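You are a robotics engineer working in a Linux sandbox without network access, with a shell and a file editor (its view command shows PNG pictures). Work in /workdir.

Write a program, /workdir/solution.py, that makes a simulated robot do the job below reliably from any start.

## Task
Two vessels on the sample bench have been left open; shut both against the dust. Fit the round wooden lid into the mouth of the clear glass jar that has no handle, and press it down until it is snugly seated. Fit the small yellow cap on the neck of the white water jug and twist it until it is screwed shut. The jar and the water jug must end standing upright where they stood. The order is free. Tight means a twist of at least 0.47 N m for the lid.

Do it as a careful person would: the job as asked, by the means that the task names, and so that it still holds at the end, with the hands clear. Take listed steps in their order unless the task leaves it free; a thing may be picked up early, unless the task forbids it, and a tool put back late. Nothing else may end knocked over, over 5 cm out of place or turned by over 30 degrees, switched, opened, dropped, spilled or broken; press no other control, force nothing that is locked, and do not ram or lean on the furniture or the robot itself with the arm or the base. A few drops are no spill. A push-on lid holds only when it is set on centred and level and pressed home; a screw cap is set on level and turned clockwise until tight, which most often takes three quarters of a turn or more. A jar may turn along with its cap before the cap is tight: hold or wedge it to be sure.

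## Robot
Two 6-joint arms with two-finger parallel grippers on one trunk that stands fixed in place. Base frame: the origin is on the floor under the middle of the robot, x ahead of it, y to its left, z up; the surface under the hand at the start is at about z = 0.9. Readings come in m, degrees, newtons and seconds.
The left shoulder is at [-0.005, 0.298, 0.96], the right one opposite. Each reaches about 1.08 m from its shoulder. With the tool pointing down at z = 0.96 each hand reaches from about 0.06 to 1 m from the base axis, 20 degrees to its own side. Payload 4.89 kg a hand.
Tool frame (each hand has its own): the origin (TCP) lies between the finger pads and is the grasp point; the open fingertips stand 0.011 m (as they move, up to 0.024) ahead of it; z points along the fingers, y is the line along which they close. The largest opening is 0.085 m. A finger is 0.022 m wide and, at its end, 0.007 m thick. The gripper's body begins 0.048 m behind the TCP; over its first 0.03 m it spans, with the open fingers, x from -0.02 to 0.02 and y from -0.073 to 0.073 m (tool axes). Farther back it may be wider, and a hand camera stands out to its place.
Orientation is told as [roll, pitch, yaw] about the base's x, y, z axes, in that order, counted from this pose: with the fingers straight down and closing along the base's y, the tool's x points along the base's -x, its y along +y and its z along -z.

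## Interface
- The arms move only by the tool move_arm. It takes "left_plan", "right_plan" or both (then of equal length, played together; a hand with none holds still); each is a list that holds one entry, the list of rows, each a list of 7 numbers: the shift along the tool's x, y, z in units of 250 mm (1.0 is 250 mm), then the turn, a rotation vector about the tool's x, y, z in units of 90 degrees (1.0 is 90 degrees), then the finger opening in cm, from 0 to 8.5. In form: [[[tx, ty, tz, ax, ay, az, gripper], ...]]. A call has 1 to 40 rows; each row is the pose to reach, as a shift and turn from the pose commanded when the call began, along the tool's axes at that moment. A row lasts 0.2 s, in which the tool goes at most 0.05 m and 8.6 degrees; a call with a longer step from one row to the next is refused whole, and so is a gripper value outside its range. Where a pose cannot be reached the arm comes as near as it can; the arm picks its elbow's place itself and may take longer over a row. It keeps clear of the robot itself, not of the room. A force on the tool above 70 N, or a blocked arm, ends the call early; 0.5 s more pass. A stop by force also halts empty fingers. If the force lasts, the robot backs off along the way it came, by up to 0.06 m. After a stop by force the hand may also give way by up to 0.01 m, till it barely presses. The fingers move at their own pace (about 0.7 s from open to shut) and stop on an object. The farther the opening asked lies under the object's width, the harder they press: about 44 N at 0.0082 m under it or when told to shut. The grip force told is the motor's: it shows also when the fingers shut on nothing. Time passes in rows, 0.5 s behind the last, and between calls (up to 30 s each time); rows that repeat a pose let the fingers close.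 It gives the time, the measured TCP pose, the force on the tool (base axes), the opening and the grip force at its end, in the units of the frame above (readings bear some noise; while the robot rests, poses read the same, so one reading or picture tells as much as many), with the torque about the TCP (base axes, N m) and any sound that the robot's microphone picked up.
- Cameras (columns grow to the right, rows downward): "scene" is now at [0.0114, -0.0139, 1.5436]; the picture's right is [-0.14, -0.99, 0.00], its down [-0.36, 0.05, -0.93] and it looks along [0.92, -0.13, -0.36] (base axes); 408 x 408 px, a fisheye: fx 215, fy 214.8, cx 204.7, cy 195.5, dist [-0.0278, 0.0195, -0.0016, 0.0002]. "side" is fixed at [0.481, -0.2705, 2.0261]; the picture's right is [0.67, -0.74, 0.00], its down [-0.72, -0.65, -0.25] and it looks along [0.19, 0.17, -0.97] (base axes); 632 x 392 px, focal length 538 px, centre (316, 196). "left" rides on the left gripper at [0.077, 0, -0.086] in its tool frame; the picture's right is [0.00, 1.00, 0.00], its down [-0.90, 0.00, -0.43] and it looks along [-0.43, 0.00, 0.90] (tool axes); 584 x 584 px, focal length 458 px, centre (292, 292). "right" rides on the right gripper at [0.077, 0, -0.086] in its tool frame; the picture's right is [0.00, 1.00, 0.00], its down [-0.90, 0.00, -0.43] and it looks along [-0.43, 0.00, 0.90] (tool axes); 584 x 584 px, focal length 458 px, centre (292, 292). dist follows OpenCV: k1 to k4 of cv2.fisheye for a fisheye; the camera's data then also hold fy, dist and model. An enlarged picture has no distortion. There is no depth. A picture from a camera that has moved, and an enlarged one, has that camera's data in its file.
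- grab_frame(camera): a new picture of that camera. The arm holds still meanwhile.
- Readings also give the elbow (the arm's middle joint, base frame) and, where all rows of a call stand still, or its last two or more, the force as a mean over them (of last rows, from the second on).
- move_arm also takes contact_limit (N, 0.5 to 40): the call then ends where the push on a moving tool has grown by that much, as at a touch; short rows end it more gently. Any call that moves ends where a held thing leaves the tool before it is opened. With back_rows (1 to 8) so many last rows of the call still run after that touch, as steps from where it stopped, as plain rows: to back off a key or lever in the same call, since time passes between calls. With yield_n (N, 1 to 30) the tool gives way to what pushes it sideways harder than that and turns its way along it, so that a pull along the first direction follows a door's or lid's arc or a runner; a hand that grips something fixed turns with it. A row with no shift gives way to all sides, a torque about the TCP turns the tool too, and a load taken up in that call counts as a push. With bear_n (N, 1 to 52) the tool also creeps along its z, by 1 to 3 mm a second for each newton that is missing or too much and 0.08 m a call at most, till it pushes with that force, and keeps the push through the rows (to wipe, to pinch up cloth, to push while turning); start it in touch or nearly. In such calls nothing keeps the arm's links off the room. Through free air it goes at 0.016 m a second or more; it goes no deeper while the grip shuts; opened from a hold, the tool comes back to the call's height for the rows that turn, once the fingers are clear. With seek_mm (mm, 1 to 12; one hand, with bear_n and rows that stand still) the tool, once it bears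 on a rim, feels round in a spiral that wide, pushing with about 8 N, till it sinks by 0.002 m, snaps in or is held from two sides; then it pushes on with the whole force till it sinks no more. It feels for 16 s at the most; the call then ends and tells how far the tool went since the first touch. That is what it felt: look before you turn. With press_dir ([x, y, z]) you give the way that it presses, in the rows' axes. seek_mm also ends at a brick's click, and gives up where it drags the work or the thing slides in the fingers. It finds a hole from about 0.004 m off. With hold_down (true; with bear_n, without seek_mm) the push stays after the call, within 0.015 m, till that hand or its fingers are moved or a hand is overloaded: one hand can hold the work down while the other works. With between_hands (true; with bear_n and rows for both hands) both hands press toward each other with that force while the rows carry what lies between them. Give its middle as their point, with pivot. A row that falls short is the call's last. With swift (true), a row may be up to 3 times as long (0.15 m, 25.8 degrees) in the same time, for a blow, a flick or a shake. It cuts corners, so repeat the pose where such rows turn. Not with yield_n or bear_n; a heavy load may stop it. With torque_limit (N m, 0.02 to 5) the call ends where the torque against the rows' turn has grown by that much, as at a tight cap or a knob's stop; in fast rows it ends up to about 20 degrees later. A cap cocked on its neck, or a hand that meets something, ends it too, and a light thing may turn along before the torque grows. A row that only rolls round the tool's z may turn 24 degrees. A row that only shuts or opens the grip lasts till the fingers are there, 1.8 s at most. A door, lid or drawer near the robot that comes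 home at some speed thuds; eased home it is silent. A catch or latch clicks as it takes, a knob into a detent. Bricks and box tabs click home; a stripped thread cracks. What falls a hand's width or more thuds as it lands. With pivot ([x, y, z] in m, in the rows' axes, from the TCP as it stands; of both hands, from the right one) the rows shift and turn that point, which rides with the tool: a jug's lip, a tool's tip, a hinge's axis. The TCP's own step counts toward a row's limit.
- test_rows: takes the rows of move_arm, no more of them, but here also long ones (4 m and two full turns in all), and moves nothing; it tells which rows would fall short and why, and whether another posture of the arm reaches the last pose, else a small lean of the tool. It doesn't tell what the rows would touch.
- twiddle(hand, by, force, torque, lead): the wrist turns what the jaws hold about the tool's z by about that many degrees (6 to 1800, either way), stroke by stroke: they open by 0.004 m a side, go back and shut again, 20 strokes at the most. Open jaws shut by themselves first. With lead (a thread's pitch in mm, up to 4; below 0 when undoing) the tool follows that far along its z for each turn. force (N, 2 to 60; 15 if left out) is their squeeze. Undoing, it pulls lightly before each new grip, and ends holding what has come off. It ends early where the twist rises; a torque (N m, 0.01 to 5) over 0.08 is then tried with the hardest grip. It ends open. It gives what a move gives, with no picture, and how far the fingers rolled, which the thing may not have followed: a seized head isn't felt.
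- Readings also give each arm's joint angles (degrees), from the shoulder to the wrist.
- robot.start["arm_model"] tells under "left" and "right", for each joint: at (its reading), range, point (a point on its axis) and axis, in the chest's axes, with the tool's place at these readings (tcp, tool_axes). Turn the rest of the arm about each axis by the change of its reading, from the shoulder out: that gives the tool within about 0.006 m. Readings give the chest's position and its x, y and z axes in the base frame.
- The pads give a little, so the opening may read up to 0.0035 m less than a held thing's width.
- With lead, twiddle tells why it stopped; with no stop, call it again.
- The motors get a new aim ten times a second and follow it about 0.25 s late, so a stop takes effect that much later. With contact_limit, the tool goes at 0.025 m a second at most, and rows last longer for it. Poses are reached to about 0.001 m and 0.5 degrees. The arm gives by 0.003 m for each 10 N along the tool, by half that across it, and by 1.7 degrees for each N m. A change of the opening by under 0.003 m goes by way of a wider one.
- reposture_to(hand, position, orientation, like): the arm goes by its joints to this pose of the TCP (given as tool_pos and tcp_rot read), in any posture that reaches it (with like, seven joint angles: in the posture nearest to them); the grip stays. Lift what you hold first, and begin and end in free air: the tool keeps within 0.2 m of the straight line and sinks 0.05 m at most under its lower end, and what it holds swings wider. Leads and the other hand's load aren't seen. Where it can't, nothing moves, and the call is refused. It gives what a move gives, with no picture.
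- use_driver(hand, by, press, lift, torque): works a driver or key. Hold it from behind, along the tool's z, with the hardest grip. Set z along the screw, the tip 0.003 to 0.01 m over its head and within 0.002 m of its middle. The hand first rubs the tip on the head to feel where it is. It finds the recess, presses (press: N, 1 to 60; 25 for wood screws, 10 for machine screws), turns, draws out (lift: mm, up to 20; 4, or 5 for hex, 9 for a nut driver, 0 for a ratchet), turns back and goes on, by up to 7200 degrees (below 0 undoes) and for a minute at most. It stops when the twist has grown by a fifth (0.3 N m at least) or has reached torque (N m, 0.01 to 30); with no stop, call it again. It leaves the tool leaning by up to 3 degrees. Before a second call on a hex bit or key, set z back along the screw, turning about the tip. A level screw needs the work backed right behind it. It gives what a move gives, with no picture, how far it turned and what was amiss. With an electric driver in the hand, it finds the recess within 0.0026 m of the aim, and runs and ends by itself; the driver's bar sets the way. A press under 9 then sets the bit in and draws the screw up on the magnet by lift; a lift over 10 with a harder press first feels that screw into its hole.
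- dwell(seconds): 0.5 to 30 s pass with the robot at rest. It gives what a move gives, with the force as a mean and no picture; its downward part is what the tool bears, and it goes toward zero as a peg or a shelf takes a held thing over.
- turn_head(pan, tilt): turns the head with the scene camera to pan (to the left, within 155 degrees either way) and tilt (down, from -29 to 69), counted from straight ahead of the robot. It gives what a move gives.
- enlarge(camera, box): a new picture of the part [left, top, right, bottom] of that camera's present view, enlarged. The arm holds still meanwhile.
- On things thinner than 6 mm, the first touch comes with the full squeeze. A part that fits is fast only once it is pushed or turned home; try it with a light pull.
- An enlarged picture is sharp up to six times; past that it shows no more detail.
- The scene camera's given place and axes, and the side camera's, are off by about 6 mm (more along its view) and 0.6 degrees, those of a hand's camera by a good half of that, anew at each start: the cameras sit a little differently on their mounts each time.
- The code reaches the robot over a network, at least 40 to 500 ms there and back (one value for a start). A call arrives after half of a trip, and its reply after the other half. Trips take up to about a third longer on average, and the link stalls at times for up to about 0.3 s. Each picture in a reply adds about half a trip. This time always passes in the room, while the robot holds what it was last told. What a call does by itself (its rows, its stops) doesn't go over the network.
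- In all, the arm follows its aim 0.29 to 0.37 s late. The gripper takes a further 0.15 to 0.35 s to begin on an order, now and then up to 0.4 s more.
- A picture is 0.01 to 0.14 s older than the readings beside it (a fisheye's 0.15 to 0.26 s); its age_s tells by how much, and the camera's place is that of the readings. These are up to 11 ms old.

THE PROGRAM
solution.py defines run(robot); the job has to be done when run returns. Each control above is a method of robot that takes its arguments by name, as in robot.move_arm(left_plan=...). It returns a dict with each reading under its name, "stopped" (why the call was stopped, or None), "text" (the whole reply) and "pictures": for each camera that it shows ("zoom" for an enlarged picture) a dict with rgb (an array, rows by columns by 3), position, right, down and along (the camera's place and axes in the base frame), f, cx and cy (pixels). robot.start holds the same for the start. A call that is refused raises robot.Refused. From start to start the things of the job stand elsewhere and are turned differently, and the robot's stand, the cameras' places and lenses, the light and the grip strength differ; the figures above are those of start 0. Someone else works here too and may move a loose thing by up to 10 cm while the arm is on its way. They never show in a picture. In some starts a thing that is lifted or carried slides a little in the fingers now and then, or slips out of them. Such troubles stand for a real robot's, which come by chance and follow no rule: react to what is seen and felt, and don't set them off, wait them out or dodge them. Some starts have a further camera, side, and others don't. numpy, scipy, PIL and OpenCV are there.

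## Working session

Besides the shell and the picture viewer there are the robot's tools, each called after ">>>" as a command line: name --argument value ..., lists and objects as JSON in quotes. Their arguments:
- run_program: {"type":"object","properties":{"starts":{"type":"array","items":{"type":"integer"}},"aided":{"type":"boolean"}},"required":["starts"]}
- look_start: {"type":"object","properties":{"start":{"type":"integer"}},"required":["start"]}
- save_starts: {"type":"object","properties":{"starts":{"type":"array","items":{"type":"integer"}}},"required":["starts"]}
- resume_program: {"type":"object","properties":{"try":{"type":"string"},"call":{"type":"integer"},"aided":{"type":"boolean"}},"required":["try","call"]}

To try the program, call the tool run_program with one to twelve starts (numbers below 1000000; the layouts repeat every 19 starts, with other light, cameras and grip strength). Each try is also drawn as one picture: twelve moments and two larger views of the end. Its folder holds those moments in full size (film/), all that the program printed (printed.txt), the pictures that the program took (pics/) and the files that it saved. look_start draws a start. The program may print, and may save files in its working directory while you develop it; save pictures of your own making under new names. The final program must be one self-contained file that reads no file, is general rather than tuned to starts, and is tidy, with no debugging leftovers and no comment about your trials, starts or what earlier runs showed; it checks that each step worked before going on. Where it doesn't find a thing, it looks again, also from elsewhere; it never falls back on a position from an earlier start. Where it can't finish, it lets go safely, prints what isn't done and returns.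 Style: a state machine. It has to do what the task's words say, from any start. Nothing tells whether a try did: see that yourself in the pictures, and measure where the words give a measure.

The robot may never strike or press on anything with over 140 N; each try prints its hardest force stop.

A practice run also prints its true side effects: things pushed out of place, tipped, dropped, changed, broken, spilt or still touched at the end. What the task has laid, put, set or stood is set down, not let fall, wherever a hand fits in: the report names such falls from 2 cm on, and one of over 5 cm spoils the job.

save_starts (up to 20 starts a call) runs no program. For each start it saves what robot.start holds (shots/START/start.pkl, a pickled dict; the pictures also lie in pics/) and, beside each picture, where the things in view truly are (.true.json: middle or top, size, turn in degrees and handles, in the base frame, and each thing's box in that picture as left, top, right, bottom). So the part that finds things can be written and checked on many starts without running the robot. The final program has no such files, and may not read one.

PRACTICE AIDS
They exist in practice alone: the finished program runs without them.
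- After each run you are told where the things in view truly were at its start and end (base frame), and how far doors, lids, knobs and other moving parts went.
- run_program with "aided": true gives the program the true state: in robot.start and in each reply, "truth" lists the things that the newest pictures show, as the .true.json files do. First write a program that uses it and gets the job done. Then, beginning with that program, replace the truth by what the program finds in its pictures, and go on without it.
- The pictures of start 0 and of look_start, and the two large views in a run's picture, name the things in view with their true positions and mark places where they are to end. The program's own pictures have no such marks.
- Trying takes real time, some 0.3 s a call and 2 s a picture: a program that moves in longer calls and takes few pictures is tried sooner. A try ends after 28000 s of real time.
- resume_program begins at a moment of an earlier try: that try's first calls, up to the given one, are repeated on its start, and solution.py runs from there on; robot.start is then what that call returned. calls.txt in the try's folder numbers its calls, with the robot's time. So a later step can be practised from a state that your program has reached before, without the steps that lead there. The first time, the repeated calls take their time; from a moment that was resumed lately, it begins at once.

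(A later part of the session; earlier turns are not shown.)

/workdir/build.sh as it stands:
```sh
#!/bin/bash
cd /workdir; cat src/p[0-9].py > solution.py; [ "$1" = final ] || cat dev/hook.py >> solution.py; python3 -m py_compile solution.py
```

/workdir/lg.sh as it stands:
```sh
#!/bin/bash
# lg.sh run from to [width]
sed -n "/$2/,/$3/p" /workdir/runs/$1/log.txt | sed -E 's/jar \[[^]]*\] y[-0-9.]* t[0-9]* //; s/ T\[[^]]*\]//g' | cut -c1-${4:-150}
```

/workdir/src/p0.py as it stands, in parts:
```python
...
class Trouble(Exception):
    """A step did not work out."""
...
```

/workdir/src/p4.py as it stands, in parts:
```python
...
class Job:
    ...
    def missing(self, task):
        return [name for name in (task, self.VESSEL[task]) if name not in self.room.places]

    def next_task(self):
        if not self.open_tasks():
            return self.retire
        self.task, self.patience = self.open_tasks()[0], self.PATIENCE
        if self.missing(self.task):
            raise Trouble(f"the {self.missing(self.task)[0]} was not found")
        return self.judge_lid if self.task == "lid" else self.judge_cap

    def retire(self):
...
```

```bash
cd /workdir; python3 - <<'E'
p='src/p4.py'; s=open(p).read()
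s=s.replace("""        if self.missing(self.task):
            raise Trouble(f"the {self.missing(self.task)[0]} was not found")
""","""        if self.missing(self.task):
            self.rounds[self.task] -= self.rounds[self.task] // 2
            raise Trouble(f"the {self.missing(self.task)[0]} was not found")
""")
open(p,'w').write(s)
E
./build.sh; rm -f runs/055_start2012/data.pkl; (cd dev; r=$(basename $(ls -d ../runs/*start70 | tail -1)); python3 cast2.py x $r none; SRC=bak/src_v3 python3 cast2.py x $r none); ./lg.sh 055_start2009 "== hover_lid #2" "== survey" 235 | grep -v -e search -e look -e "^<" | sed -E 's/ w0\.[0-9]* g[0-9.]*//g' | awk 'NR<9 || NR>16'; ./lg.sh 055_start2009 "== hover_cap #109" "== survey" 200; ./lg.sh 055_start2013 "== hover_cap" "== survey" 200 | head -12
```

```text
start70 jar 0.63 [0.5 0.3] lid 0.71 [-0.1  0.3  4.6] cap 0.72 [0.  0.5 1.3] jug#[1] mouth 0.00 [-137.1  -22.1]
start70 jar 0.63 [0.5 0.3] lid 0.70 [-0.1  0.3  4.6] cap 0.72 [0.2 0.5 1.4] jug#[1] mouth 0.00 [-137.1  -22.1]
== hover_lid #28
  #29 t81 L [0.4934, 0.004, 1.142] [0.2, -10.8, -169.7] F[20.6, 4.8, 0.4] R [0.3828, -0.0169, 1.1384] [0.3, -11.1, 9.9] F[-21.0, -5.8, -1.9] 
   clasp [ 0.4379 -0.0076  1.122  10.      0.      0.    ] sq 21.4 sh 1.6 gap -8.0 skew 0.4
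   spot jar moved 2.6 err [ 0.4397 -0.0058]
  #32 t85 L [0.4924, 0.0036, 1.1124] [0.2, -11.0, -169.5] F[18.6, 2.2, 0.1] R [0.382, -0.018, 1.1086] [0.2, -11.1, 10.2] F[-18.1, -2.2, -2.1] 
   clasp [ 0.4379 -0.0076  1.093  10.      0.      0.    ] sq 18.5 sh -1.0 gap -8.4 skew 0.2
   spot jar moved 58.3 err [ 0.4917 -0.0299]
  #35 t88 L [0.4928, 0.003, 1.1426] [0.3, -11.1, -169.5] F[9.1, 1.1, 0.4] R [0.3826, -0.0174, 1.1383] [0.3, -11.0, 10.1] F[-8.6, -2.1, -0.9] ['stopped in row 6 (left hand): the held thing left the tool; the co
  #38 t98 L [0.5851, 0.1716, 1.076] [-0.4, -11.3, -169.9] F[2.6, 0.4, 1.3] R [0.4767, 0.1496, 1.0774] [-0.2, -11.2, 9.2] F[-0.8, -0.7, -0.5] ['stopped in row 9 (right hand): the held thing left the tool; the c
   clasp [ 0.5305  0.1604  1.0583 10.      0.      0.    ] sq 1.8 sh 0.2 gap -12.3 skew 0.6
  #39 t101 L [0.596, 0.172, 1.0772] [-0.2, -12.2, -169.9] F[0.4, 0.6, -0.6] R [0.4655, 0.1485, 1.0776] [0.1, -12.1, 10.3] F[0.5, -0.7, -0.5] ['heard: thud']
  #40 t102 L [0.5969, 0.173, 1.1689] [-0.2, -12.1, -169.9] F[-0.1, 0.1, 0.0] R [0.4629, 0.1482, 1.1714] [0.1, -12.1, 10.3] F[0.2, 0.1, 1.0] 
== survey #40
== hover_cap #109
  #110 t264 R [0.4852, -0.2022, 1.1735] [0.4, -21.9, 20.2] F[0.0, 0.0, -0.8] w0.0475 g41.2 
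  #111 look right
   follow [ 4.4845 -0.     27.5079] 21.9 err 
  #112 t266 R [0.6533, -0.2272, 1.1685] [0.0, -21.8, 15.8] F[-0.1, -0.7, 0.0] w0.0001 g33.9 ['heard: thud', 'stopped in row 7 (right hand): the held thing left the tool; the commanded pose is now the 
<#112 thud>

TROUBLE a hand was stopped on its way
== let_go #112
  #113 t269 R [0.4848, -0.2034, 1.1664] [0.6, -21.8, 20.2] F[-0.1, -0.3, 0.0] w0.0001 g33.7 
  #114 t280 R [0.4826, -0.2057, 0.9418] [0.3, -22.0, 20.3] F[-0.1, 0.3, 0.0] w0.0001 g34.8 
  #115 t283 R [0.4837, -0.2013, 0.9262] [0.3, -22.0, 20.3] F[0.4, 0.2, 1.3] w0.0001 g33.8 ['stopped in row 11 (right hand): the force on the tool changed by as much as was asked; the commanded pose no
  #116 t285 R [0.4836, -0.2013, 0.9263] [0.3, -22.0, 20.3] F[-0.2, 0.1, 0.2] w0.0619 g0.1 
  #117 t288 R [0.4827, -0.2025, 1.1707] [0.2, -22.0, 20.3] F[0.2, 0.2, 0.3] w0.0619 g0.1 
== survey #117
== hover_cap #70
  #71 t147 R [0.4338, -0.1483, 1.1518] [0.0, -22.3, -35.1] F[0.1, 0.4, -0.4] w0.0 g18.4 ['stopped in row 9 (right hand): the held thing left the tool; the commanded pose is now the measured one']
  #72 t148 R [0.4333, -0.1484, 1.1699] [0.1, -22.3, -35.1] F[-0.7, -0.8, 0.4] w0.0 g18.8 

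TROUBLE the cap is not in the fingers
== let_go #72
== survey #72
== hover_cap #96
  #97 t204 R [0.4773, -0.1638, 1.1698] [0.0, -22.0, -100.0] F[-0.1, -0.4, -0.1] w0.0471 g25.8 
  #98 look right
   follow [ 5.0004 -0.     27.639 ] 22.0 err 
  #99 t208 R [0.7649, -0.3045, 1.1714] [-0.1, -22.5, 9.0] F[0.1, -0.3, -0.1] w0.0471 g25.8 
```

```bash
cd /workdir; for r in 055_start114 055_start2011 055_start2005; do echo $r; sed -n '/== tighten_cap/,$p' runs/$r/log.txt | grep -A1 -E "F\[[-0-9.]*, [-0-9.]*, (5|6)[0-9]\.[0-9]\]|== tight" | grep -v -e "^--" -e "F\[[-0-9.]*, [-0-9.]*, -\?[0-9]\.[0-9]\]" | sed -E 's/ t[0-9]+ R//' | cut -c1-112 | paste -sd' ' | sed -E 's/ +#/\n#/g; s/ +twist/ tw/g' | head -22; done
```

```text
055_start114
== tighten_cap
#108
#116 [0.8556, -0.3551, 1.1251] [-0.4, -21.7, 29.9] F[0.9, 6.1, 53.1] T[0.4, 0.12, -0.05] w0.035 g13.7 tw -0.04
#117 [0.8556, -0.3552, 1.1247] [-0.2, -21.5, 29.9] F[-2.9, 5.1, 61.2] T[0.25, 0.37, -0.03] w0.0371 g16.9 tw -0.02
#118 [0.8555, -0.3548, 1.125] [-0.6, -21.8, 25.7] F[-3.1, 4.1, 62.2] T[0.03, 0.21, 0.35] w0.0359 g17.2 tw 0.36
#119 [0.8571, -0.3561, 1.1244] [0.2, -22.2, 20.6] F[1.5, 4.0, 62.4] T[0.02, 0.18, 0.2] w0.0366 g17.7 tw 0.20
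#120 [0.8581, -0.3565, 1.124] [-0.1, -22.2, 15.4] F[4.5, 3.8, 60.5] T[0.06, 0.0, 0.22] w0.0373 g19.7 tw 0.22 == tighten_cap
#129
#136 [0.8558, -0.3568, 1.1262] [-0.1, -21.7, 29.7] F[0.6, 1.0, 59.4] T[0.0, 0.09, 0.0] w0.0327 g11.1 tw 0.00
#137 [0.8558, -0.357, 1.1261] [-0.1, -21.8, 29.8] F[-0.5, 1.8, 61.7] T[0.07, 0.07, 0.0] w0.0327 g11.0 tw 0.00
#138 [0.8558, -0.3559, 1.1258] [-0.7, -21.7, 26.3] F[-0.9, 2.1, 61.6] T[-0.22, -0.01, 0.61] w0.0339 g12.9 tw 0.61
#139 [0.8571, -0.3563, 1.1258] [-0.3, -22.0, 21.4] F[4.2, 1.6, 61.2] T[-0.3, -0.17, 0.56] w0.0339 g12.9 tw 0.56
055_start2011
== tighten_cap
#110
#118 [0.8299, -0.2475, 1.1246] [-0.5, -21.7, 38.0] F[-0.7, 3.6, 55.5] T[0.06, 0.13, -0.05] w0.0366 g15.1 tw -0.05
#119 [0.8301, -0.2477, 1.1243] [-0.3, -21.8, 38.0] F[0.9, 4.5, 59.4] T[0.12, 0.15, -0.03] w0.0375 g17.3 tw -0.03
#120 [0.8305, -0.2477, 1.1233] [-0.2, -21.8, 33.9] F[0.6, 5.1, 59.8] T[0.01, 0.09, 0.36] w0.0411 g19.1 tw 0.36 == tighten_cap
#128
#135 [0.8298, -0.2482, 1.126] [-0.8, -21.7, 37.8] F[-0.2, 2.9, 58.4] T[0.02, 0.09, -0.22] w0.0329 g10.9 tw -0.22
#136 [0.8302, -0.2486, 1.1259] [-0.3, -21.7, 37.8] F[-0.6, 0.1, 61.4] T[-0.13, 0.06, -0.19] w0.0329 g11.8 tw -0.19
#137 [0.8305, -0.2488, 1.1259] [-0.2, -22.1, 34.2] F[-0.7, 2.2, 61.5] T[-0.1, -0.06, 0.46] w0.033 g11.8 tw 0.46
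#138 [0.8308, -0.2489, 1.1258] [-0.1, -22.2, 29.4] F[-1.2, 0.3, 62.2] T[-0.18, 0.03, 0.65] w0.0337 g12.6 tw 0.65
055_start2005
== tighten_cap
#111
#119 [0.7044, -0.1532, 1.1248] [-0.6, -21.6, 47.5] F[-5.2, 3.5, 58.8] T[0.06, 0.32, -0.05] w0.0366 g16.0 tw -0.04
#120 [0.7047, -0.1534, 1.1248] [-0.2, -21.7, 47.5] F[-4.4, 2.2, 61.8] T[0.06, 0.33, -0.05] w0.0362 g17.4 tw -0.04
#121 [0.7049, -0.1533, 1.1245] [-0.2, -21.7, 43.6] F[-3.1, 3.6, 60.7] T[0.0, 0.1, 0.45] w0.0375 g18.1 tw 0.46
#122 [0.7059, -0.1536, 1.1239] [-0.3, -21.9, 38.5] F[1.7, 2.9, 60.6] T[-0.22, 0.01, 0.43] w0.038 g17.9 tw 0.43 == tighten_cap
#126
#133 [0.7056, -0.1534, 1.1246] [-0.6, -21.2, 47.7] F[-3.0, 6.4, 62.0] T[-0.1, 0.33, -0.11] w0.0372 g17.0 tw -0.10
#134 [0.7056, -0.1538, 1.1251] [-0.4, -21.4, 47.8] F[-3.4, 2.6, 62.9] T[0.07, 0.25, -0.08] w0.0342 g17.8 tw -0.07
#135 [0.7062, -0.1537, 1.1243] [-0.3, -21.3, 43.5] F[-2.0, 2.7, 59.4] T[-0.13, 0.14, 0.32] w0.038 g17.8 tw 0.32
#136 [0.7074, -0.1537, 1.1239] [-0.4, -21.6, 38.4] F[4.1, 2.6, 61.4] T[-0.3, -0.06, 0.29] w0.0387 g19.7 tw 0.29
#137 [0.7094, -0.1544, 1.1227] [0.1, -21.7, 33.3] F[6.7, 2.0, 57.9] T[-0.22, -0.1, 0.24] w0.0409 g19.7 tw 0.24 == tighten_cap
#144
#151 [0.704, -0.1543, 1.126] [-0.8, -21.5, 47.5] F[-3.0, -1.1, 59.6] T[-0.13, 0.12, -0.07] w0.0332 g11.6 tw -0.07
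#152 [0.7042, -0.1546, 1.126] [-0.5, -21.5, 47.6] F[-0.7, 0.4, 61.6] T[-0.11, 0.03, -0.21] w0.0332 g11.7 tw -0.21
#153 [0.7043, -0.1543, 1.126] [-0.5, -21.6, 44.3] F[-2.1, 0.6, 60.9] T[-0.28, -0.12, 0.58] w0.0338 g11.9 tw 0.58
#154 [0.7054, -0.1541, 1.1258] [-0.4, -22.2, 39.3] F[5.0, 2.5, 62.5] T[-0.32, -0.32, 0.56] w0.0338 g12.4 tw 0.56
```

```bash
cd /workdir && ls && wc -l src/*.py && cat build.sh && cat dev/hook.py
```

```text
__pycache__
bak
build.sh
dev
dump.py
dv.py
grid.py
last.sh
lg.sh
m.py
mont.py
pics
runs
shots
solution.py
src
src_v1
start0
v
xb.sh
  163 src/p0.py
  182 src/p1.py
  300 src/p2.py
  243 src/p3.py
  751 src/p4.py
 1639 total
#!/bin/bash
cd /workdir; cat src/p[0-9].py > solution.py; [ "$1" = final ] || cat dev/hook.py >> solution.py; python3 -m py_compile solution.py


# ---- development hook
import pickle as _pk, traceback as _tb, time as _time, functools as _ft
_LOG=open('log.txt','w'); _DATA=[]; _T={}
np.set_printoptions(precision=4,suppress=True,linewidth=200)
def _log(*a): print(*a,file=_LOG,flush=True)
def _say(*a): print(*a,end=' '); _log(*a)
def _truth(r):
    o={}
    for t in r.get('truth') or []:
        n={'sample jar':'jar','deionised water jug':'jug'}.get(t['name'],t['name'])
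        if n=='lid' and t['size'][0]<0.06: n='cap'
        if n in ('jar','jug','lid','cap'): o[n]=t
    return o
class _R:
    def __init__(s,r): s._r=r; s.start=r.start; s.Refused=r.Refused; s.last=r.start; s.n=0; _T.update(_truth(r.start))
    def __getattr__(s,k):
        def f(**kw):
            r=getattr(s._r,k)(**kw); s.n+=1
            if k=='grab_frame':
                h=kw['camera']; p=dict(r['pictures'][h]); p['jpg']=cv2.imencode('.png',p.pop('rgb'))[1]; l=s.last; t=_truth(r); _T.update(t)
                _DATA.append(dict(tag=str(s.n),state=_T.get('state'),cam=h,pic=p,truth=r.get('truth') or [],pos=l[h+'_tool_pos'],rot=l[h+'_tcp_rot'],w=l[h+'_width'],all={x:l[x] for x in l if x.endswith(('_pos','_rot','_width'))}))
                _log('  #%d look'%s.n,h,*['%s %s y%s t%s'%(n,x['centre'],x['yaw'],x['tilt']) for n,x in t.items()])
            elif 'left_tool_pos' in r:
                s.last=r; ex=[l[:110] for l in r['text'].split('\n') if not l.startswith(('clock','left','right','chest','head'))]
                _log('  #%d t%.0f'%(s.n,r['clock']),*['%s %s %s F%s T%s w%s g%s'%(h[0].upper(),r[h+'_tool_pos'],r[h+'_tcp_rot'],r[h+'_contact_force'],r[h+'_ft_torque'],r[h+'_width'],r[h+'_grip_force']) for h in HANDS if h+'_plan' in kw],ex or '')
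                for l in ex:
                    if 'heard' in l: _say('<#%d'%s.n,l[7:]+'>')
            return r
        return f
def _wrap(cls,name,after):
    f=getattr(cls,name)
    @_ft.wraps(f)
    def g(self,*a,**k):
        r=f(self,*a,**k); after(self,a,r); return r
    setattr(cls,name,g)
_QUIET=('find_things','judge_lid','judge_cap','reach_for_lid','hover_lid','release_lid','reach_for_cap','hover_cap','retire','let_go','press_lid')
def _state(name):
    f=getattr(Job,name)
    def g(self):
        _T['state']=name; _log('==',name,'#%d'%self.arms.robot.n); name in _QUIET or print(name+'#%d'%self.arms.robot.n,end=' ')
        return f(self)
    setattr(Job,name,g)
for _n,_f in list(vars(Job).items()):
    if callable(_f) and _f.__code__.co_argcount==1 and _n not in ('run','open_tasks','squeeze','check_grip','look_past_cap','next_task','set_cap_down','lid_spots','parking','close_on_cap','find_jug'): _state(_n)
def _e(n,p): return np.round((p[:2]-_T[n]['centre'][:2])*1000,1) if n in _T else np.round(p,4)
_wrap(Job,'spot',lambda s,a,r:_log('   spot',a[0],'moved %.1f'%(r*1000),'err',_e(a[0],s.room.places[a[0]])))
_wrap(Round,'search',lambda s,a,r:_log('   search',s.colour.__name__,'%.3f'%s.heights[0],r[0],'%.2f'%r[1]))
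_wrap(Drum,'search',lambda s,a,r:_log('   drum',s.colour.__name__,'%.2f'%r[0],r[1],'tilt %.1f dir %.0f'%(np.degrees(np.arccos(min(r[2][2],1))),np.degrees(np.arctan2(r[2][1],r[2][0])))))
_wrap(Clasp,'move',lambda s,a,r:_log('   clasp',s.stance,'sq %.1f sh %.1f'%s.push(),'gap %.1f skew %.1f'%(s.gap*1000,s.skew*1000)))
_wrap(Job,'note',lambda s,a,r:_say('\nTROUBLE',a[0]))
_wrap(Job,'again',lambda s,a,r:_say('\nAGAIN',a[1]))
_wrap(Job,'touch_top',lambda s,a,r:_say('(top %.1f)'%(r*1000)))
_wrap(Arms,'feel_in',lambda s,a,r:_say('(seek)'))
_wrap(Grip,'__init__',lambda s,a,r:_log('   grip',s.foot*1000,s.lean,s.seen))
def _gf(s,a,r):
    c=a[0].pose.point(s.foot)+0.011*UP
    _log('   follow',s.foot*1000,'%.1f'%s.lean,'err',(c-_T['cap']['centre'])*1000 if 'cap' in _T else '')
_wrap(Grip,'follow',_gf)
def _tw(s,a,r):
    _log('   twist %.2f'%r); _T.setdefault('tw',[]).append(round(float(r),2))
_wrap(Job,'twist',_tw)
def run(robot):
    if not {'left','right'}<={*(robot.start.get('pictures') or {})}:
        robot.start['pictures']={h:robot.grab_frame(camera=h)['pictures'][h] for h in HANDS}
    R=_R(robot); t=_time.process_time()
    if globals().get('ONLY'): Job.VESSEL={ONLY:Job.VESSEL[ONLY]}
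    if globals().get('PRE'):
        PRE(R); R.start=dict(R.last); R.start['pictures']={h:R.grab_frame(camera=h)['pictures'][h] for h in HANDS}
    for h in HANDS:
        p=dict(robot.start['pictures'][h]); p['jpg']=cv2.imencode('.png',p.pop('rgb'))[1]; l=robot.start
        _DATA.append(dict(tag='0',state='start',cam=h,pic=p,truth=l.get('truth') or [],pos=l[h+'_tool_pos'],rot=l[h+'_tcp_rot'],w=l[h+'_width']))
    try:
        j=Job(R); j.task=[*j.VESSEL][0]; j.run()
        print('twists',_T.get('tw',[])[-3:],'cpu %.0f'%(_time.process_time()-t))
        _pk.dump({h:c.error for h,c in j.arms.cameras.items()},open('cal.pkl','wb'))
    except Exception:
        _say(_tb.format_exc()[-900:])
    _pk.dump(_DATA,open('data.pkl','wb'))
```

```bash
cd /workdir && cat src/p4.py
```

```text
# ---------------------------------------------------------------- the job

LID_OPENING, LID_GRIP, FLIP_TILT = 0.05, 0.017, 60
LID_AXES, CROSS_AXES = np.arange(-10, 200, 2.5), sorted(range(0, 181, 15), key=lambda axis: abs(axis - 90))
CAP_OPENING = 0.062
RUN_DOWN_FORCE, SNUG = 18, 0.17
TWIST_FORCE, TWIST_OPENING, TIGHT = 62, 0.036, 0.55
TIPPING_LEANS = (-55, 35)


def rolling_over(place, axis, roll):
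    """The stances that roll an upturned lid, held tilted by the hands' roll, over its edge from this place on."""
    corners = np.array([(0.05, 0.014), (0.05, -0.0025), (0.046, -0.011)])
    way, rolled = [], at(place, 0)
    for turn in range(FLIP_TILT, 181, 10):
        height = (corners @ heading(turn)[1::-1]).max()
        way.append(stance_at(rolled, BENCH + height, axis, 0, np.interp(turn, (80, 130), (roll, 0))))
        rolled = rolled + np.sign(roll) * height * np.radians(10) * heading(axis - 90)
    return way


def around_cap(place, foot, yaw, lean, opening=CAP_OPENING):
    """The right hand with its pads beside the cap and the fingertips just above its lower edge."""
    grip = foot + 0.003 + FINGER_HALF_WIDTH * abs(np.sin(np.radians(lean))) + 0.007 * np.cos(np.radians(lean))
    return Pose.putting(np.array([0, 0, fingertip(2 * CAP_RADIUS) - 0.007]), at(place, grip), yaw, lean, opening)


def around_tipped_cap(place, yaw, lean):
    """The right hand round a cap that lies on its side, a quarter turn from holding it flat at this lean."""
    flat = around_cap(place, BENCH, yaw, lean)
    middle = flat.local(at(place, BENCH + CAP_HEIGHT / 2))
    return flat.turned(middle, (0, 90 * np.sign(lean), 0)).shifted((CAP_RADIUS - CAP_HEIGHT / 2) * UP)


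def lowest_edge(opening, lean):
    """The point of the tool that is midway between where the fingertips meet a level top."""
    return np.array([FINGER_HALF_WIDTH * np.sign(lean), 0, fingertip(opening)])


def looking_at(hand, target, yaw, distance):
    """The steepest pose in reach that has the target in the clear part of the hand camera's picture."""
    for lean in range(-10, 45, 5):
        pose = Pose.putting(np.array([0.077 - 0.3 * distance, 0, 0.954 * distance - 0.086]), target, yaw, lean, OPEN)
        pose = pose.raised(TRAVEL_HEIGHT + 0.02)
        if Arm(hand, pose).reaches:
            break
    return pose


class Job:
    """The state machine: each state does one step, checks it, and returns the next state."""

    ROUNDS, PATIENCE = 8, 6
    VESSEL = {"lid": "jar", "cap": "jug"}
    SURVEY = ({"left": Pose((0.42, 0.14, BENCH + 0.37), (0, -8, 0), OPEN),
               "right": Pose((0.54, -0.22, BENCH + 0.38), (0, -14, 0), OPEN)},
              {"left": Pose((0.54, 0.15, BENCH + 0.37), (0, 20, 55), OPEN),
               "right": Pose((0.57, -0.22, BENCH + 0.38), (0, 15, -55), OPEN)},
              {"left": Pose((0.53, 0.28, BENCH + 0.37), (0, 0, -75), OPEN),
               "right": Pose((0.6, -0.31, BENCH + 0.37), (0, 0, 75), OPEN)})
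    ELSEWHERE = ({"left": (0.5, 0.35), "right": (0.5, -0.1)}, {"left": (0.5, 0.05), "right": (0.55, -0.42)},
                 {"left": (0.78, 0.15), "right": (0.8, -0.4)}, {"left": (0.65, 0.35), "right": (0.8, -0.1)})

    def __init__(self, robot):
        self.arms = Arms(robot)
        self.views = [self.arms.look(hand, robot.start) for hand in HANDS]
        self.room, self.unvisited = None, []
        self.task, self.patience = "lid", self.PATIENCE
        self.rounds = dict.fromkeys(self.VESSEL, self.ROUNDS)
        self.done, self.troubles = set(), {}
        self.lid_height = self.lid_up = self.axis = self.clasp = None
        self.cap_foot = self.cap_axis = self.resting_place = None
        self.yaw = self.lean = self.grip = self.upside_down = self.neck_confirmed = None
        self.grip_force, self.best_twists = 35.0, []

    def run(self):
        state = self.survey
        while state:
            try:
                state = state()
            except (Trouble, self.arms.robot.Refused) as trouble:
                state = self.note(trouble)
        for task, vessel in self.VESSEL.items():
            print(f"The {vessel} is shut." if task in self.done else
                  f"Not done: the {vessel} is not shut with its {task}; {self.troubles.get(task, 'it was not tried')}.")

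    def again(self, state, why):
        """Goes back to an earlier state, so long as this has not happened too often in the round."""
        self.patience -= 1
        if self.patience < 0:
            raise Trouble(why)
        return state

    def note(self, trouble):
        """A trouble ends the present task's round; the state that clears up after it follows."""
        self.troubles[self.task] = str(trouble)
        self.rounds[self.task] -= 1
        return self.let_go if self.rounds[self.task] > -3 else None

    def open_tasks(self):
        return [task for task, rounds in self.rounds.items() if task not in self.done and rounds > 0]

    def missing(self, task):
        return [name for name in (task, self.VESSEL[task]) if name not in self.room.places]

    def next_task(self):
        if not self.open_tasks():
            return self.retire
        self.task, self.patience = self.open_tasks()[0], self.PATIENCE
        if self.missing(self.task):
            self.rounds[self.task] -= self.rounds[self.task] // 2
            raise Trouble(f"the {self.missing(self.task)[0]} was not found")
        return self.judge_lid if self.task == "lid" else self.judge_cap

    def retire(self):
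        self.arms.travel(REST)

    def let_go(self):
        """Sets down whatever is held, and lifts the hands clear."""
        clasp, self.clasp = self.clasp, None
        if clasp and clasp.rest is not None:
            clasp.set_down()
        if clasp:
            clasp.release()
        if self.resting_place:
            self.set_cap_down()
        for hand in HANDS:
            self.arms.unload(hand)
        if self.arms.aim["right"].opening == SHUT and self.arms.pose("right").opening > 0.01:
            self.arms.set_opening(["right"], CAP_OPENING)
        self.arms.rise(HANDS)
        return self.survey if self.open_tasks() else self.retire

    # ------------------------------------------------------------ looking round

    def survey(self):
        self.views = [] if self.room else self.views
        for station in self.SURVEY:
            self.arms.travel(station)
            self.views += [self.arms.look(hand) for hand in HANDS]
        if not self.room:
            calibrate(list(self.arms.cameras.values()), self.views)
        self.unvisited = list(self.ELSEWHERE)
        return self.find_things

    def look_elsewhere(self):
        self.arms.travel({hand: looking_at(hand, at(place, BENCH), Arm.bearing(hand, np.array(place)), 0.45)
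                          for hand, place in self.unvisited.pop(0).items()})
        self.views += [self.arms.look(hand) for hand in HANDS]
        return self.find_things

    def find_things(self):
        glasses = {}
        for name, shape in (("jar", JAR), ("measuring jug", MEASURING_JUG)):
            place, evidence = shape.search(self.views)
            if evidence > 0.4:
                glasses[name] = (evidence, shape.refine(self.views, place))
        places = {"lid": self.find_lid(self.views), "cap": self.find_cap(self.views)}
        if places["lid"] is not None and self.lid_height > JAR_TOP:
            glasses["jar"] = (1.0, places["lid"])
        if len(glasses) == 2 and apart(*(place for _, place in glasses.values())) < 0.08:
            del glasses[min(glasses, key=lambda name: glasses[name][0])]
        places.update({name: place for name, (_, place) in glasses.items()})
        self.room = Room(self.views, {name: place for name, place in places.items() if place is not None})
        self.find_jug()
        if self.unvisited and any(self.missing(task) for task in self.open_tasks()):
            return self.look_elsewhere
        return self.next_task

    def find_lid(self, views):
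        """Takes in how the lid lies, and gives its place if the views show it."""
        evidence, middle, up = LID.search(views)
        if evidence < 0.52:
            return None
        self.lid_height, self.lid_up = middle[2], up if middle[2] > BENCH + LID_GRIP + 0.004 else UP
        return middle[:2]

    def find_cap(self, views):
        """Takes in how the cap lies, and gives its place if the views show it."""
        evidence, middle, axis = CAP.search(views)
        if evidence < 0.5:
            return None
        foot = middle[2] - CAP_HEIGHT / 2
        self.cap_foot, self.cap_axis = foot if foot > BENCH + 0.006 else BENCH, axis
        return middle[:2]

    def find_jug(self):
        """Looks closely at each white thing in turn, till one has the jug's mouth or the cap on top."""
        self.arms.travel({"left": REST["left"]})
        for guess in [place for place in JUG.peaks(self.views, 0.03) if self.room.inland(place) > 0][:4]:
            close = self.look_closely(at(guess, MOUTH_TOP - 0.02))
            place, evidence = MOUTH.search(close, guess, 0.13)
            cap = self.find_cap(self.views + close)
            places = {**self.room.places, **({} if cap is None else {"cap": cap})}
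            if cap is not None and apart(cap, guess) < 0.13 and self.cap_foot > CAP_SEAT - 0.007 and evidence < 0.6:
                places["jug"] = cap
            elif evidence > 0.45:
                places["jug"] = MOUTH.refine(close, place)
            if "jug" in places:
                self.room = Room(self.views + close, places)
                return

    def look_closely(self, target, holding=False):
        """Two views from above with the right hand, which may be holding the cap."""
        views = []
        for aside in (-30, 30):
            pose = looking_at("right", target, Arm.bearing("right", target) + aside, 0.28)
            self.arms.travel({"right": pose.opened(SHUT if holding else OPEN)})
            views.append(self.look_past_cap() if holding else self.arms.look("right"))
        return views

    def spot(self, name, shape, views):
        """Finds a thing again near its last place; tells how far it has moved."""
        before = self.room.places[name]
        near, far = (shape.search(views, before, reach) for reach in (0.004, 0.13))
        place, evidence = near if near[1] > 0.88 * far[1] else far
        if evidence < 0.35:
            raise Trouble(f"the {name} was not seen near its place")
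        self.room.places[name] = shape.refine(views, place)
        return apart(before, self.room.places[name])

    def still_there(self, name, shape, views):
        place = self.room.places[name]
        return shape.search(views, place, 0.004)[1] > max(0.75 * shape.search(views, place, 0.13)[1], 0.3)

    # ------------------------------------------------------------ the lid

    def judge_lid(self):
        """Chooses the next step by how the lid lies."""
        if self.lid_height < BENCH + LID_HEIGHT / 2:
            return self.flip_lid
        if self.lid_height < BENCH + LID_GRIP + 0.004:
            return self.reach_for_lid
        if abs(self.lid_height - LID_SEAT - LID_GRIP) < 0.004 and self.lid_up[2] > np.cos(np.radians(8)):
            return self.press_lid
        return self.fetch_lid

    def clasp_ease(self, stance, opening):
        if not within_reach(clasping(lifted(stance, CARRY_HEIGHT + 0.01), opening)):
            return -1.0
        return self.room.ease(clasping(stance, opening), ["lid", "jar"] if stance[2] > JAR_TOP else ["lid"])

    def lid_axes(self, place, foot):
        """The ease of holding the lid level at this place and height, by axis."""
        return {axis: self.clasp_ease(stance_at(place, foot + LID_GRIP, axis), LID_OPENING) for axis in LID_AXES}

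    def hands_over_lid(self, stance, opening):
        """Brings both hands over the lid and looks; tells whether it lies as it did."""
        before, up = at(self.room.places["lid"], self.lid_height), self.lid_up
        self.arms.travel(clasping(lifted(stance, max(CARRY_HEIGHT + 0.01, stance[2] + 0.08)), opening))
        place = self.find_lid([self.arms.look(hand) for hand in HANDS])
        if place is None:
            raise Trouble("the lid was not seen near its place")
        self.room.places["lid"] = place
        return np.linalg.norm(at(place, self.lid_height) - before) < 0.005 and np.linalg.norm(self.lid_up - up) < 0.1

    def over_lid(self, foot, *places):
        """The hand that best puts its shut fingertips on the lid's middle at these places, the fingertips, its poses."""
        options = []
        for hand, lean, aside in itertools.product(HANDS, (0, 15, 30), range(-90, 91, 15)):
            tips, yaw = lowest_edge(SHUT, lean), Arm.bearing(hand, places[0]) + aside
            poses = [Pose.putting(tips, at(place, foot + LID_HEIGHT), yaw, lean, SHUT) for place in places]
            ease = min(self.room.ease({hand: pose}, ["lid" if foot == BENCH else "jar"]) for pose in poses)
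            if ease > 0 and within_reach({hand: poses[0].raised(TRAVEL_HEIGHT)}):
                options.append((ease - lean / 100 - abs(aside) / 1000, hand, tips, poses))
        if not options:
            raise Trouble("there is no room for a hand over the lid")
        return max(options, key=lambda option: option[0])[1:]

    def hover_alone(self, hand, pose):
        other = HANDS[hand == "left"]
        self.arms.travel({other: REST[other]})
        self.arms.travel({hand: pose.raised(TRAVEL_HEIGHT)})

    def touch_top(self, hand, pose):
        """Lowers the fingertips onto a top that should lie at this pose; tells how much higher it lies."""
        self.arms.go({hand: pose.shifted(0.016 * UP)}, contact_limit=4)
        if not self.arms.touch({hand: pose.shifted(-0.01 * UP)}):
            raise Trouble(f"the {self.task} was not felt under the fingertips")
        return self.arms.pose(hand).place[2] - pose.place[2]

    def reach_for_lid(self):
        places = self.room.places
        eases, at_jar = self.lid_axes(places["lid"], BENCH), self.lid_axes(places["jar"], LID_SEAT)
        self.axis = max(eases, key=lambda axis: eases[axis] + 0.1 * at_jar[axis])
        if eases[self.axis] < 0.1:
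            return self.again(self.slide_lid, "there is no room for both hands at the lid")
        if not self.hands_over_lid(stance_at(places["lid"], BENCH + LID_GRIP, self.axis), LID_OPENING):
            return self.again(self.judge_lid, "the lid kept moving")
        return self.grasp_lid

    def slide_lid(self):
        """Draws the lid along the bench under one hand's fingertips, to where both hands fit round it."""
        arms, room, lid = self.arms, self.room, self.room.places["lid"]
        targets = []
        for distance, way in itertools.product((0.025, 0.05, 0.08, 0.12), circle(12)):
            path = at(lid, BENCH + 0.012) + np.linspace(0.25, 1, 6)[:, None] * distance * way
            if room.inland(path[-1]) > LID_RADIUS + 0.02 and room.clearance(path, LID_RADIUS, ["lid"])[0] > 0.003:
< truncated lines 301-459 >
        return self.note("the lid lay upside down")

    # ------------------------------------------------------------ the cap

    def swing(self, pose_at):
        """The widest run of yaws, from high to low, over which the right hand fits at the jug."""
        middle = round(Arm.bearing("right", self.room.places["jug"]))
        runs = [[]]
        for yaw in range(middle + 55, middle - 56, -5):
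            pose = pose_at(yaw)
            if within_reach({"right": pose.shifted(0.045 * UP)}) and self.room.ease({"right": pose}, ["jug", "cap"]) > 0:
                runs[-1].append(yaw)
            else:
                runs.append([])
        widest = max(runs, key=len) or [middle]
        return widest[0], widest[-1]

    def cap_swing(self, lean):
        return self.swing(lambda yaw: around_cap(self.room.places["jug"], CAP_SEAT, yaw, lean))

    def suits_jug(self, lean):
        return all(np.subtract(*self.cap_swing(lean + slid)) >= 20 for slid in (-6, 6))

    def check_grip(self):
        if abs(self.arms.pose("right").opening - 2 * CAP_RADIUS) > 0.004:
            self.resting_place = None
            raise Trouble("the cap is not in the fingers")

    def close_on_cap(self):
        self.arms.set_opening(["right"], SHUT)
        self.check_grip()
        self.grip_force = self.arms.readings["right_grip_force"]

    def set_cap_down(self):
        """Brings the cap to its resting place, lowers it till it touches, and opens the hand."""
        arms, pose, self.resting_place = self.arms, self.resting_place, None
        now = arms.aim["right"]
        if apart(now.place, pose.place) > 0.015 or abs(now.angles[2] - pose.angles[2]) > 10:
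            height = max(TRAVEL_HEIGHT - 0.025, now.place[2])
            arms.move({"right": now.raised(height)}, {"right": pose.raised(height)}, step=0.02)
        if not arms.move({"right": pose.shifted(0.012 * UP)}, contact_limit=6):
            arms.touch({"right": pose.shifted(-0.004 * UP)})
        arms.set_opening(["right"], CAP_OPENING)

    def judge_cap(self):
        """Chooses the next step by how the cap lies."""
        if apart(self.room.places["cap"], self.room.places["jug"]) < 0.004 and self.cap_foot < CAP_SEAT + 0.007:
            return self.run_cap_down
        self.arms.travel({"left": REST["left"]})
        if self.cap_foot > BENCH and self.cap_axis[2] < 0.6:
            return self.lay_cap_flat
        return self.reach_for_cap

    def cap_ease(self, pose):
        if not within_reach({"right": pose.raised(TRAVEL_HEIGHT)}):
            return -1.0
        return self.room.ease({"right": pose}, ["cap", "jug"] if pose.place[2] > MOUTH_TOP else ["cap"])

    def reach_for_cap(self):
        arms, places, foot = self.arms, self.room.places, self.cap_foot
        arms.travel({"right": looking_at("right", at(places["cap"], foot), Arm.bearing("right", places["cap"]), 0.38)})
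        view = arms.look("right")
        if self.spot("cap", cap_at(foot), [view]) > 0.03:
            return self.again(self.reach_for_cap, "the cap kept moving")
        self.upside_down = upside_down(view, at(places["cap"], foot))
        merits = {}
        for lean in (22, 28, 34, 40, 12, 0, -15):
            merit = 0.9 * self.suits_jug(lean) - abs(lean - 22) / 80
            for yaw in range(-110, 170, 5):
                ease = self.cap_ease(around_cap(places["cap"], foot, yaw, lean))
                if ease > -0.3:
                    merits[yaw, lean] = merit + ease - abs(yaw - 20) / 1000
        if not merits:
            raise Trouble("there is no room for the hand at the cap")
        self.yaw, self.lean = max(merits, key=merits.get)
        return self.grasp_cap

    def grasp_cap(self):
        arms, cap = self.arms, self.room.places["cap"]
        pose = around_cap(cap, self.cap_foot, self.yaw, self.lean)
        arms.travel({"right": pose.raised(TRAVEL_HEIGHT)})
        arms.go({"right": pose.shifted(0.05 * UP)}, contact_limit=4)
        if not self.still_there("cap", cap_at(self.cap_foot), [arms.look("right")]):
            return self.again(self.reach_for_cap, "the cap kept moving")
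        self.lower_round_cap(pose)
        self.grip = Grip(arms.look("right"), at(cap, self.cap_foot))
        self.resting_place, self.neck_confirmed = arms.aim["right"], False
        if self.upside_down or self.cap_foot > BENCH or not self.suits_jug(self.lean):
            return self.again(self.park_cap, "the cap could not be taken the right way up")
        return self.hover_cap

    def lower_round_cap(self, pose):
        self.arms.go({"right": pose.shifted(0.026 * UP)}, contact_limit=4)
        self.arms.go({"right": pose}, step=0.003, contact_limit=4)
        self.close_on_cap()

    def parking(self):
        """The nearest place, and a yaw, at which the hand can lean either way over the cap."""
        room, cap = self.room, self.room.places["cap"]
        options = []
        for place in cap + box(*[np.linspace(-0.3, 0.3, 21)] * 2, (0,))[:, :2]:
            if room.inland(place) > 0.06 and room.clearance(at(place, BENCH + 0.03)[None], 0.05, ["cap"])[0] > 0:
                for yaw in range(-60, 130, 20):
                    ease = min(self.cap_ease(around_cap(place, BENCH, yaw, lean)) for lean in (*TIPPING_LEANS, -10))
                    if ease > 0:
                        options.append((ease - 2 * apart(place, cap), place, yaw))
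        if not options:
            raise Trouble("there is no clear place for the cap")
        return max(options, key=lambda option: option[0])[1:]

    def park_cap(self):
        place, self.yaw = self.parking()
        if apart(place, self.room.places["cap"]) > 0.015 or self.cap_foot > BENCH:
            self.resting_place = self.grip.holding(place, BENCH, self.yaw)
            self.room.places["cap"] = place
        self.set_cap_down()
        if self.cap_foot > BENCH:
            return self.note("the cap lay on top of something")
        return self.turn_cap_over if self.upside_down else self.reach_for_cap

    def lay_cap_flat(self):
        """Takes a cap that lies on its side across its round, and lays it down a quarter turn on."""
        arms = self.arms
        cap = self.find_cap(self.look_closely(at(self.room.places["cap"], BENCH + CAP_RADIUS)))
        if cap is None:
            raise Trouble("the cap was not seen near its place")
        self.room.places["cap"] = cap
        if self.cap_axis[2] > 0.6:
            return self.reach_for_cap
        facing = np.degrees(np.arctan2(self.cap_axis[1], self.cap_axis[0]))
        options = [(around_tipped_cap(cap, facing + half + aside, lean), lean, abs(aside) / 100)
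                   for half, aside, lean in itertools.product((-180, 0, 180), (0, -12, 12), TIPPING_LEANS)]
        pose, lean, _ = max(options, key=lambda option: self.cap_ease(option[0]) - option[2])
        if self.cap_ease(pose) < -0.3:
            raise Trouble("there is no room for the hand at the cap")
        place, yaw = self.parking()
        arms.travel({"right": pose.raised(TRAVEL_HEIGHT)})
        self.lower_round_cap(pose)
        self.resting_place = around_cap(place, BENCH, yaw, lean, SHUT)
        arms.rise(["right"], BENCH + 0.07)
        return self.note("the cap lay on its side")

    def turn_cap_over(self):
        """Tips the cap onto its side, takes it afresh, and tips it on by another quarter turn."""
        arms, places = self.arms, self.room.places
        arms.travel({"right": looking_at("right", at(places["cap"], BENCH), self.yaw, 0.38)})
        if self.spot("cap", cap_at(BENCH), [arms.look("right")]) > 0.015:
            return self.reach_for_cap
        flat = [around_cap(places["cap"], BENCH, self.yaw, lean) for lean in TIPPING_LEANS]
        tipped = [around_tipped_cap(places["cap"], self.yaw, lean) for lean in TIPPING_LEANS]
        arms.travel({"right": flat[0].raised(TRAVEL_HEIGHT)})
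        arms.go({"right": flat[0].shifted(0.03 * UP)}, contact_limit=4)
        for start, end in ((flat[0], tipped[0]), (tipped[1], flat[1])):
            arms.go({"right": start}, step=0.004, contact_limit=6)
            self.close_on_cap()
            self.resting_place = end.opened(SHUT)
            arms.go(*({"right": pose.shifted(0.018 * UP).opened(SHUT)} for pose in (start, end)), step=0.01)
            self.check_grip()
            self.set_cap_down()
        return self.reach_for_cap

    def look_past_cap(self):
        self.check_grip()
        view = self.arms.look("right")
        self.grip.follow(view)
        return view

    def hover_cap(self):
        arms, places = self.arms, self.room.places
        arms.rise(["right"])
        self.look_past_cap()
        first, last = self.cap_swing(self.grip.lean)
        if first == last:
            raise Trouble("the cap cannot be held level over the jug")
        arms.travel({"right": self.grip.holding(places["jug"], NECK_TOP + 0.045, (first + last) / 2)})
        if self.still_there("jug", MOUTH, [self.look_past_cap()]) or self.neck_confirmed:
            return self.set_cap
        return self.again(self.look_for_neck, "the jug kept moving")

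    def look_for_neck(self):
        views = self.look_closely(at(self.room.places["jug"], MOUTH_TOP - 0.02), holding=True)
        self.neck_confirmed = self.spot("jug", MOUTH, views) < 0.005
        return self.hover_cap

    def set_cap(self):
        arms, places = self.arms, self.room.places

        def foot():
            return arms.pose("right").point(self.grip.foot)

        pose = self.grip.holding(places["jug"], CAP_SEAT, arms.aim["right"].angles[2])
        touched = (arms.move({"right": pose.shifted(0.04 * UP)}, {"right": pose.shifted(0.025 * UP)}, contact_limit=4)
                   or arms.touch({"right": pose.shifted(-0.008 * UP)}))
        if touched and foot()[2] > CAP_SEAT + 0.009:
            arms.feel_in("right")
        self.check_grip()
        if not touched or abs(foot()[2] - CAP_SEAT - 0.002) > 0.007:
            return self.again(self.look_for_neck, "the cap did not go over the jug's neck")
        places["jug"] = places["cap"] = foot()[:2]
        self.resting_place = None
        arms.set_opening(["right"], CAP_OPENING)
        return self.run_cap_down

    def over_jug(self, pose):
        """Holds the hand a little above a pose at the cap on the jug; tells whether the cap is still there."""
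        arms, above = self.arms, pose.shifted(0.04 * UP).opened(CAP_OPENING)
        if apart(arms.aim["right"].place, pose.place) > 0.03:
            self.hover_alone("right", pose)
        else:
            arms.rise(["right"], above.place[2])
        arms.go({"right": above})
        views = [arms.look("right")]
        return self.still_there("jug", cap_at(CAP_SEAT), views) or self.spot("jug", cap_at(CAP_SEAT), views) < 0.008

    def run_cap_down(self):
        """Turns the cap in the grip, stroke by stroke, till it is snug; bearing down keeps the jug from turning."""
        arms, places = self.arms, self.room.places
        lean = max((22, 28, 34, 40), key=lambda lean: np.subtract(*self.cap_swing(lean)) - lean)
        first, last = self.cap_swing(lean)
        if first - last < 30:
            raise Trouble("the jug is out of the hand's reach")
        if not self.over_jug(around_cap(places["jug"], CAP_SEAT, first, lean)):
            return self.again(self.run_cap_down, "the jug kept moving")
        pose = around_cap(places["jug"], CAP_SEAT, first, lean)
        pivot, steps = pose.local(at(places["jug"], CAP_SEAT)), round((first - last) / 15)
        self.lower_round_cap(pose)
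        for _ in range(800 // (first - last)):
            arms.bear("right", pivot, RUN_DOWN_FORCE)
            for _ in range(steps):
                arms.bear("right", pivot, RUN_DOWN_FORCE, (first - last) / steps)
                snug = arms.torque("right", pivot)[2] > SNUG
                if snug:
                    break
            self.check_grip()
            arms.unload("right")
            places["jug"] = arms.pose("right").point(pivot)[:2]
            arms.set_opening(["right"], CAP_OPENING)
            if snug:
                return self.tighten_cap
            arms.go(*({"right": around_cap(places["jug"], CAP_SEAT, yaw, lean)} for yaw in range(last, first + 1, 5)))
            self.close_on_cap()
        raise Trouble("the cap turned without drawing tight")

    def tighten_cap(self):
        """Presses both fingertips on the cap's top, which also pins the jug, and turns till the twist is there."""
        arms, places = self.arms, self.room.places

        def on_top(yaw, lean):
            opening = TWIST_OPENING - 0.165 * np.cos(np.radians(lean)) / self.grip_force
            return Pose.putting(lowest_edge(opening, lean), at(places["jug"], CAP_SEAT + CAP_HEIGHT), yaw, lean, opening)

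        swings = {lean: self.swing(lambda yaw: on_top(yaw, lean)) for lean in (20, 30, 40)}
        lean = max(swings, key=lambda lean: min(np.subtract(*swings[lean]), 60) - lean)
        first, last = swings[lean]
        first = min(first, max(Arm.bearing("right", places["jug"]) + 25, last + 50))
        if not self.over_jug(on_top(first, lean)):
            return self.again(self.tighten_cap, "the jug kept moving")
        pose = on_top(first, lean)
        if abs(self.touch_top("right", pose)) > 0.006:
            raise Trouble("the cap does not sit on the jug's neck")
        tips = lowest_edge(pose.opening, lean)
        middle = arms.pose("right").point(tips)
        for force in (25, 48, TWIST_FORCE, TWIST_FORCE):
            self.twist(tips, middle, force, 0)
        twists = [0.0]
        while arms.aim["right"].angles[2] > last and arms.pose("right").opening < TWIST_OPENING + 0.0045:
            twists.append(self.twist(tips, middle, TWIST_FORCE, 5))
            if twists[-1] > TIGHT + 0.07 or max(twists) > max(twists[-1], 0.4):
                break
        arms.unload("right")
        arms.rise(["right"], pose.place[2] + 0.04)
        self.best_twists.append(max(twists))
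        if max(self.best_twists) < max(TIGHT - 0.015 * (len(self.best_twists) - 1), 0.5):
            return self.again(self.tighten_cap if max(twists) > SNUG else self.run_cap_down,
                              f"its twist came to only {max(self.best_twists):.2f} N m")
        self.done.add("cap")
        return self.next_task

    def twist(self, tips, middle, force, turn):
        """One step of pressing and turning, with the fingertips kept level and across the cap; gives the twist."""
        arms = self.arms
        pose = arms.pose("right")
        across = heading(pose.angles[2] + 90)
        shift = ((arms.force("right") - force * UP) * (0.0002, 0.0002, 0.0005)
                 + 0.6 * ((middle - pose.point(tips)) @ across) * across)
        if arms.adjust("right", tips, shift, (-0.7 * pose.angles[0], 0, -turn), rate=3, rest=0 if turn else 2):
            raise Trouble("the hand was stopped while it pressed on the cap")
        return arms.torque("right", tips)[2]


def run(robot):
    Job(robot).run()
```

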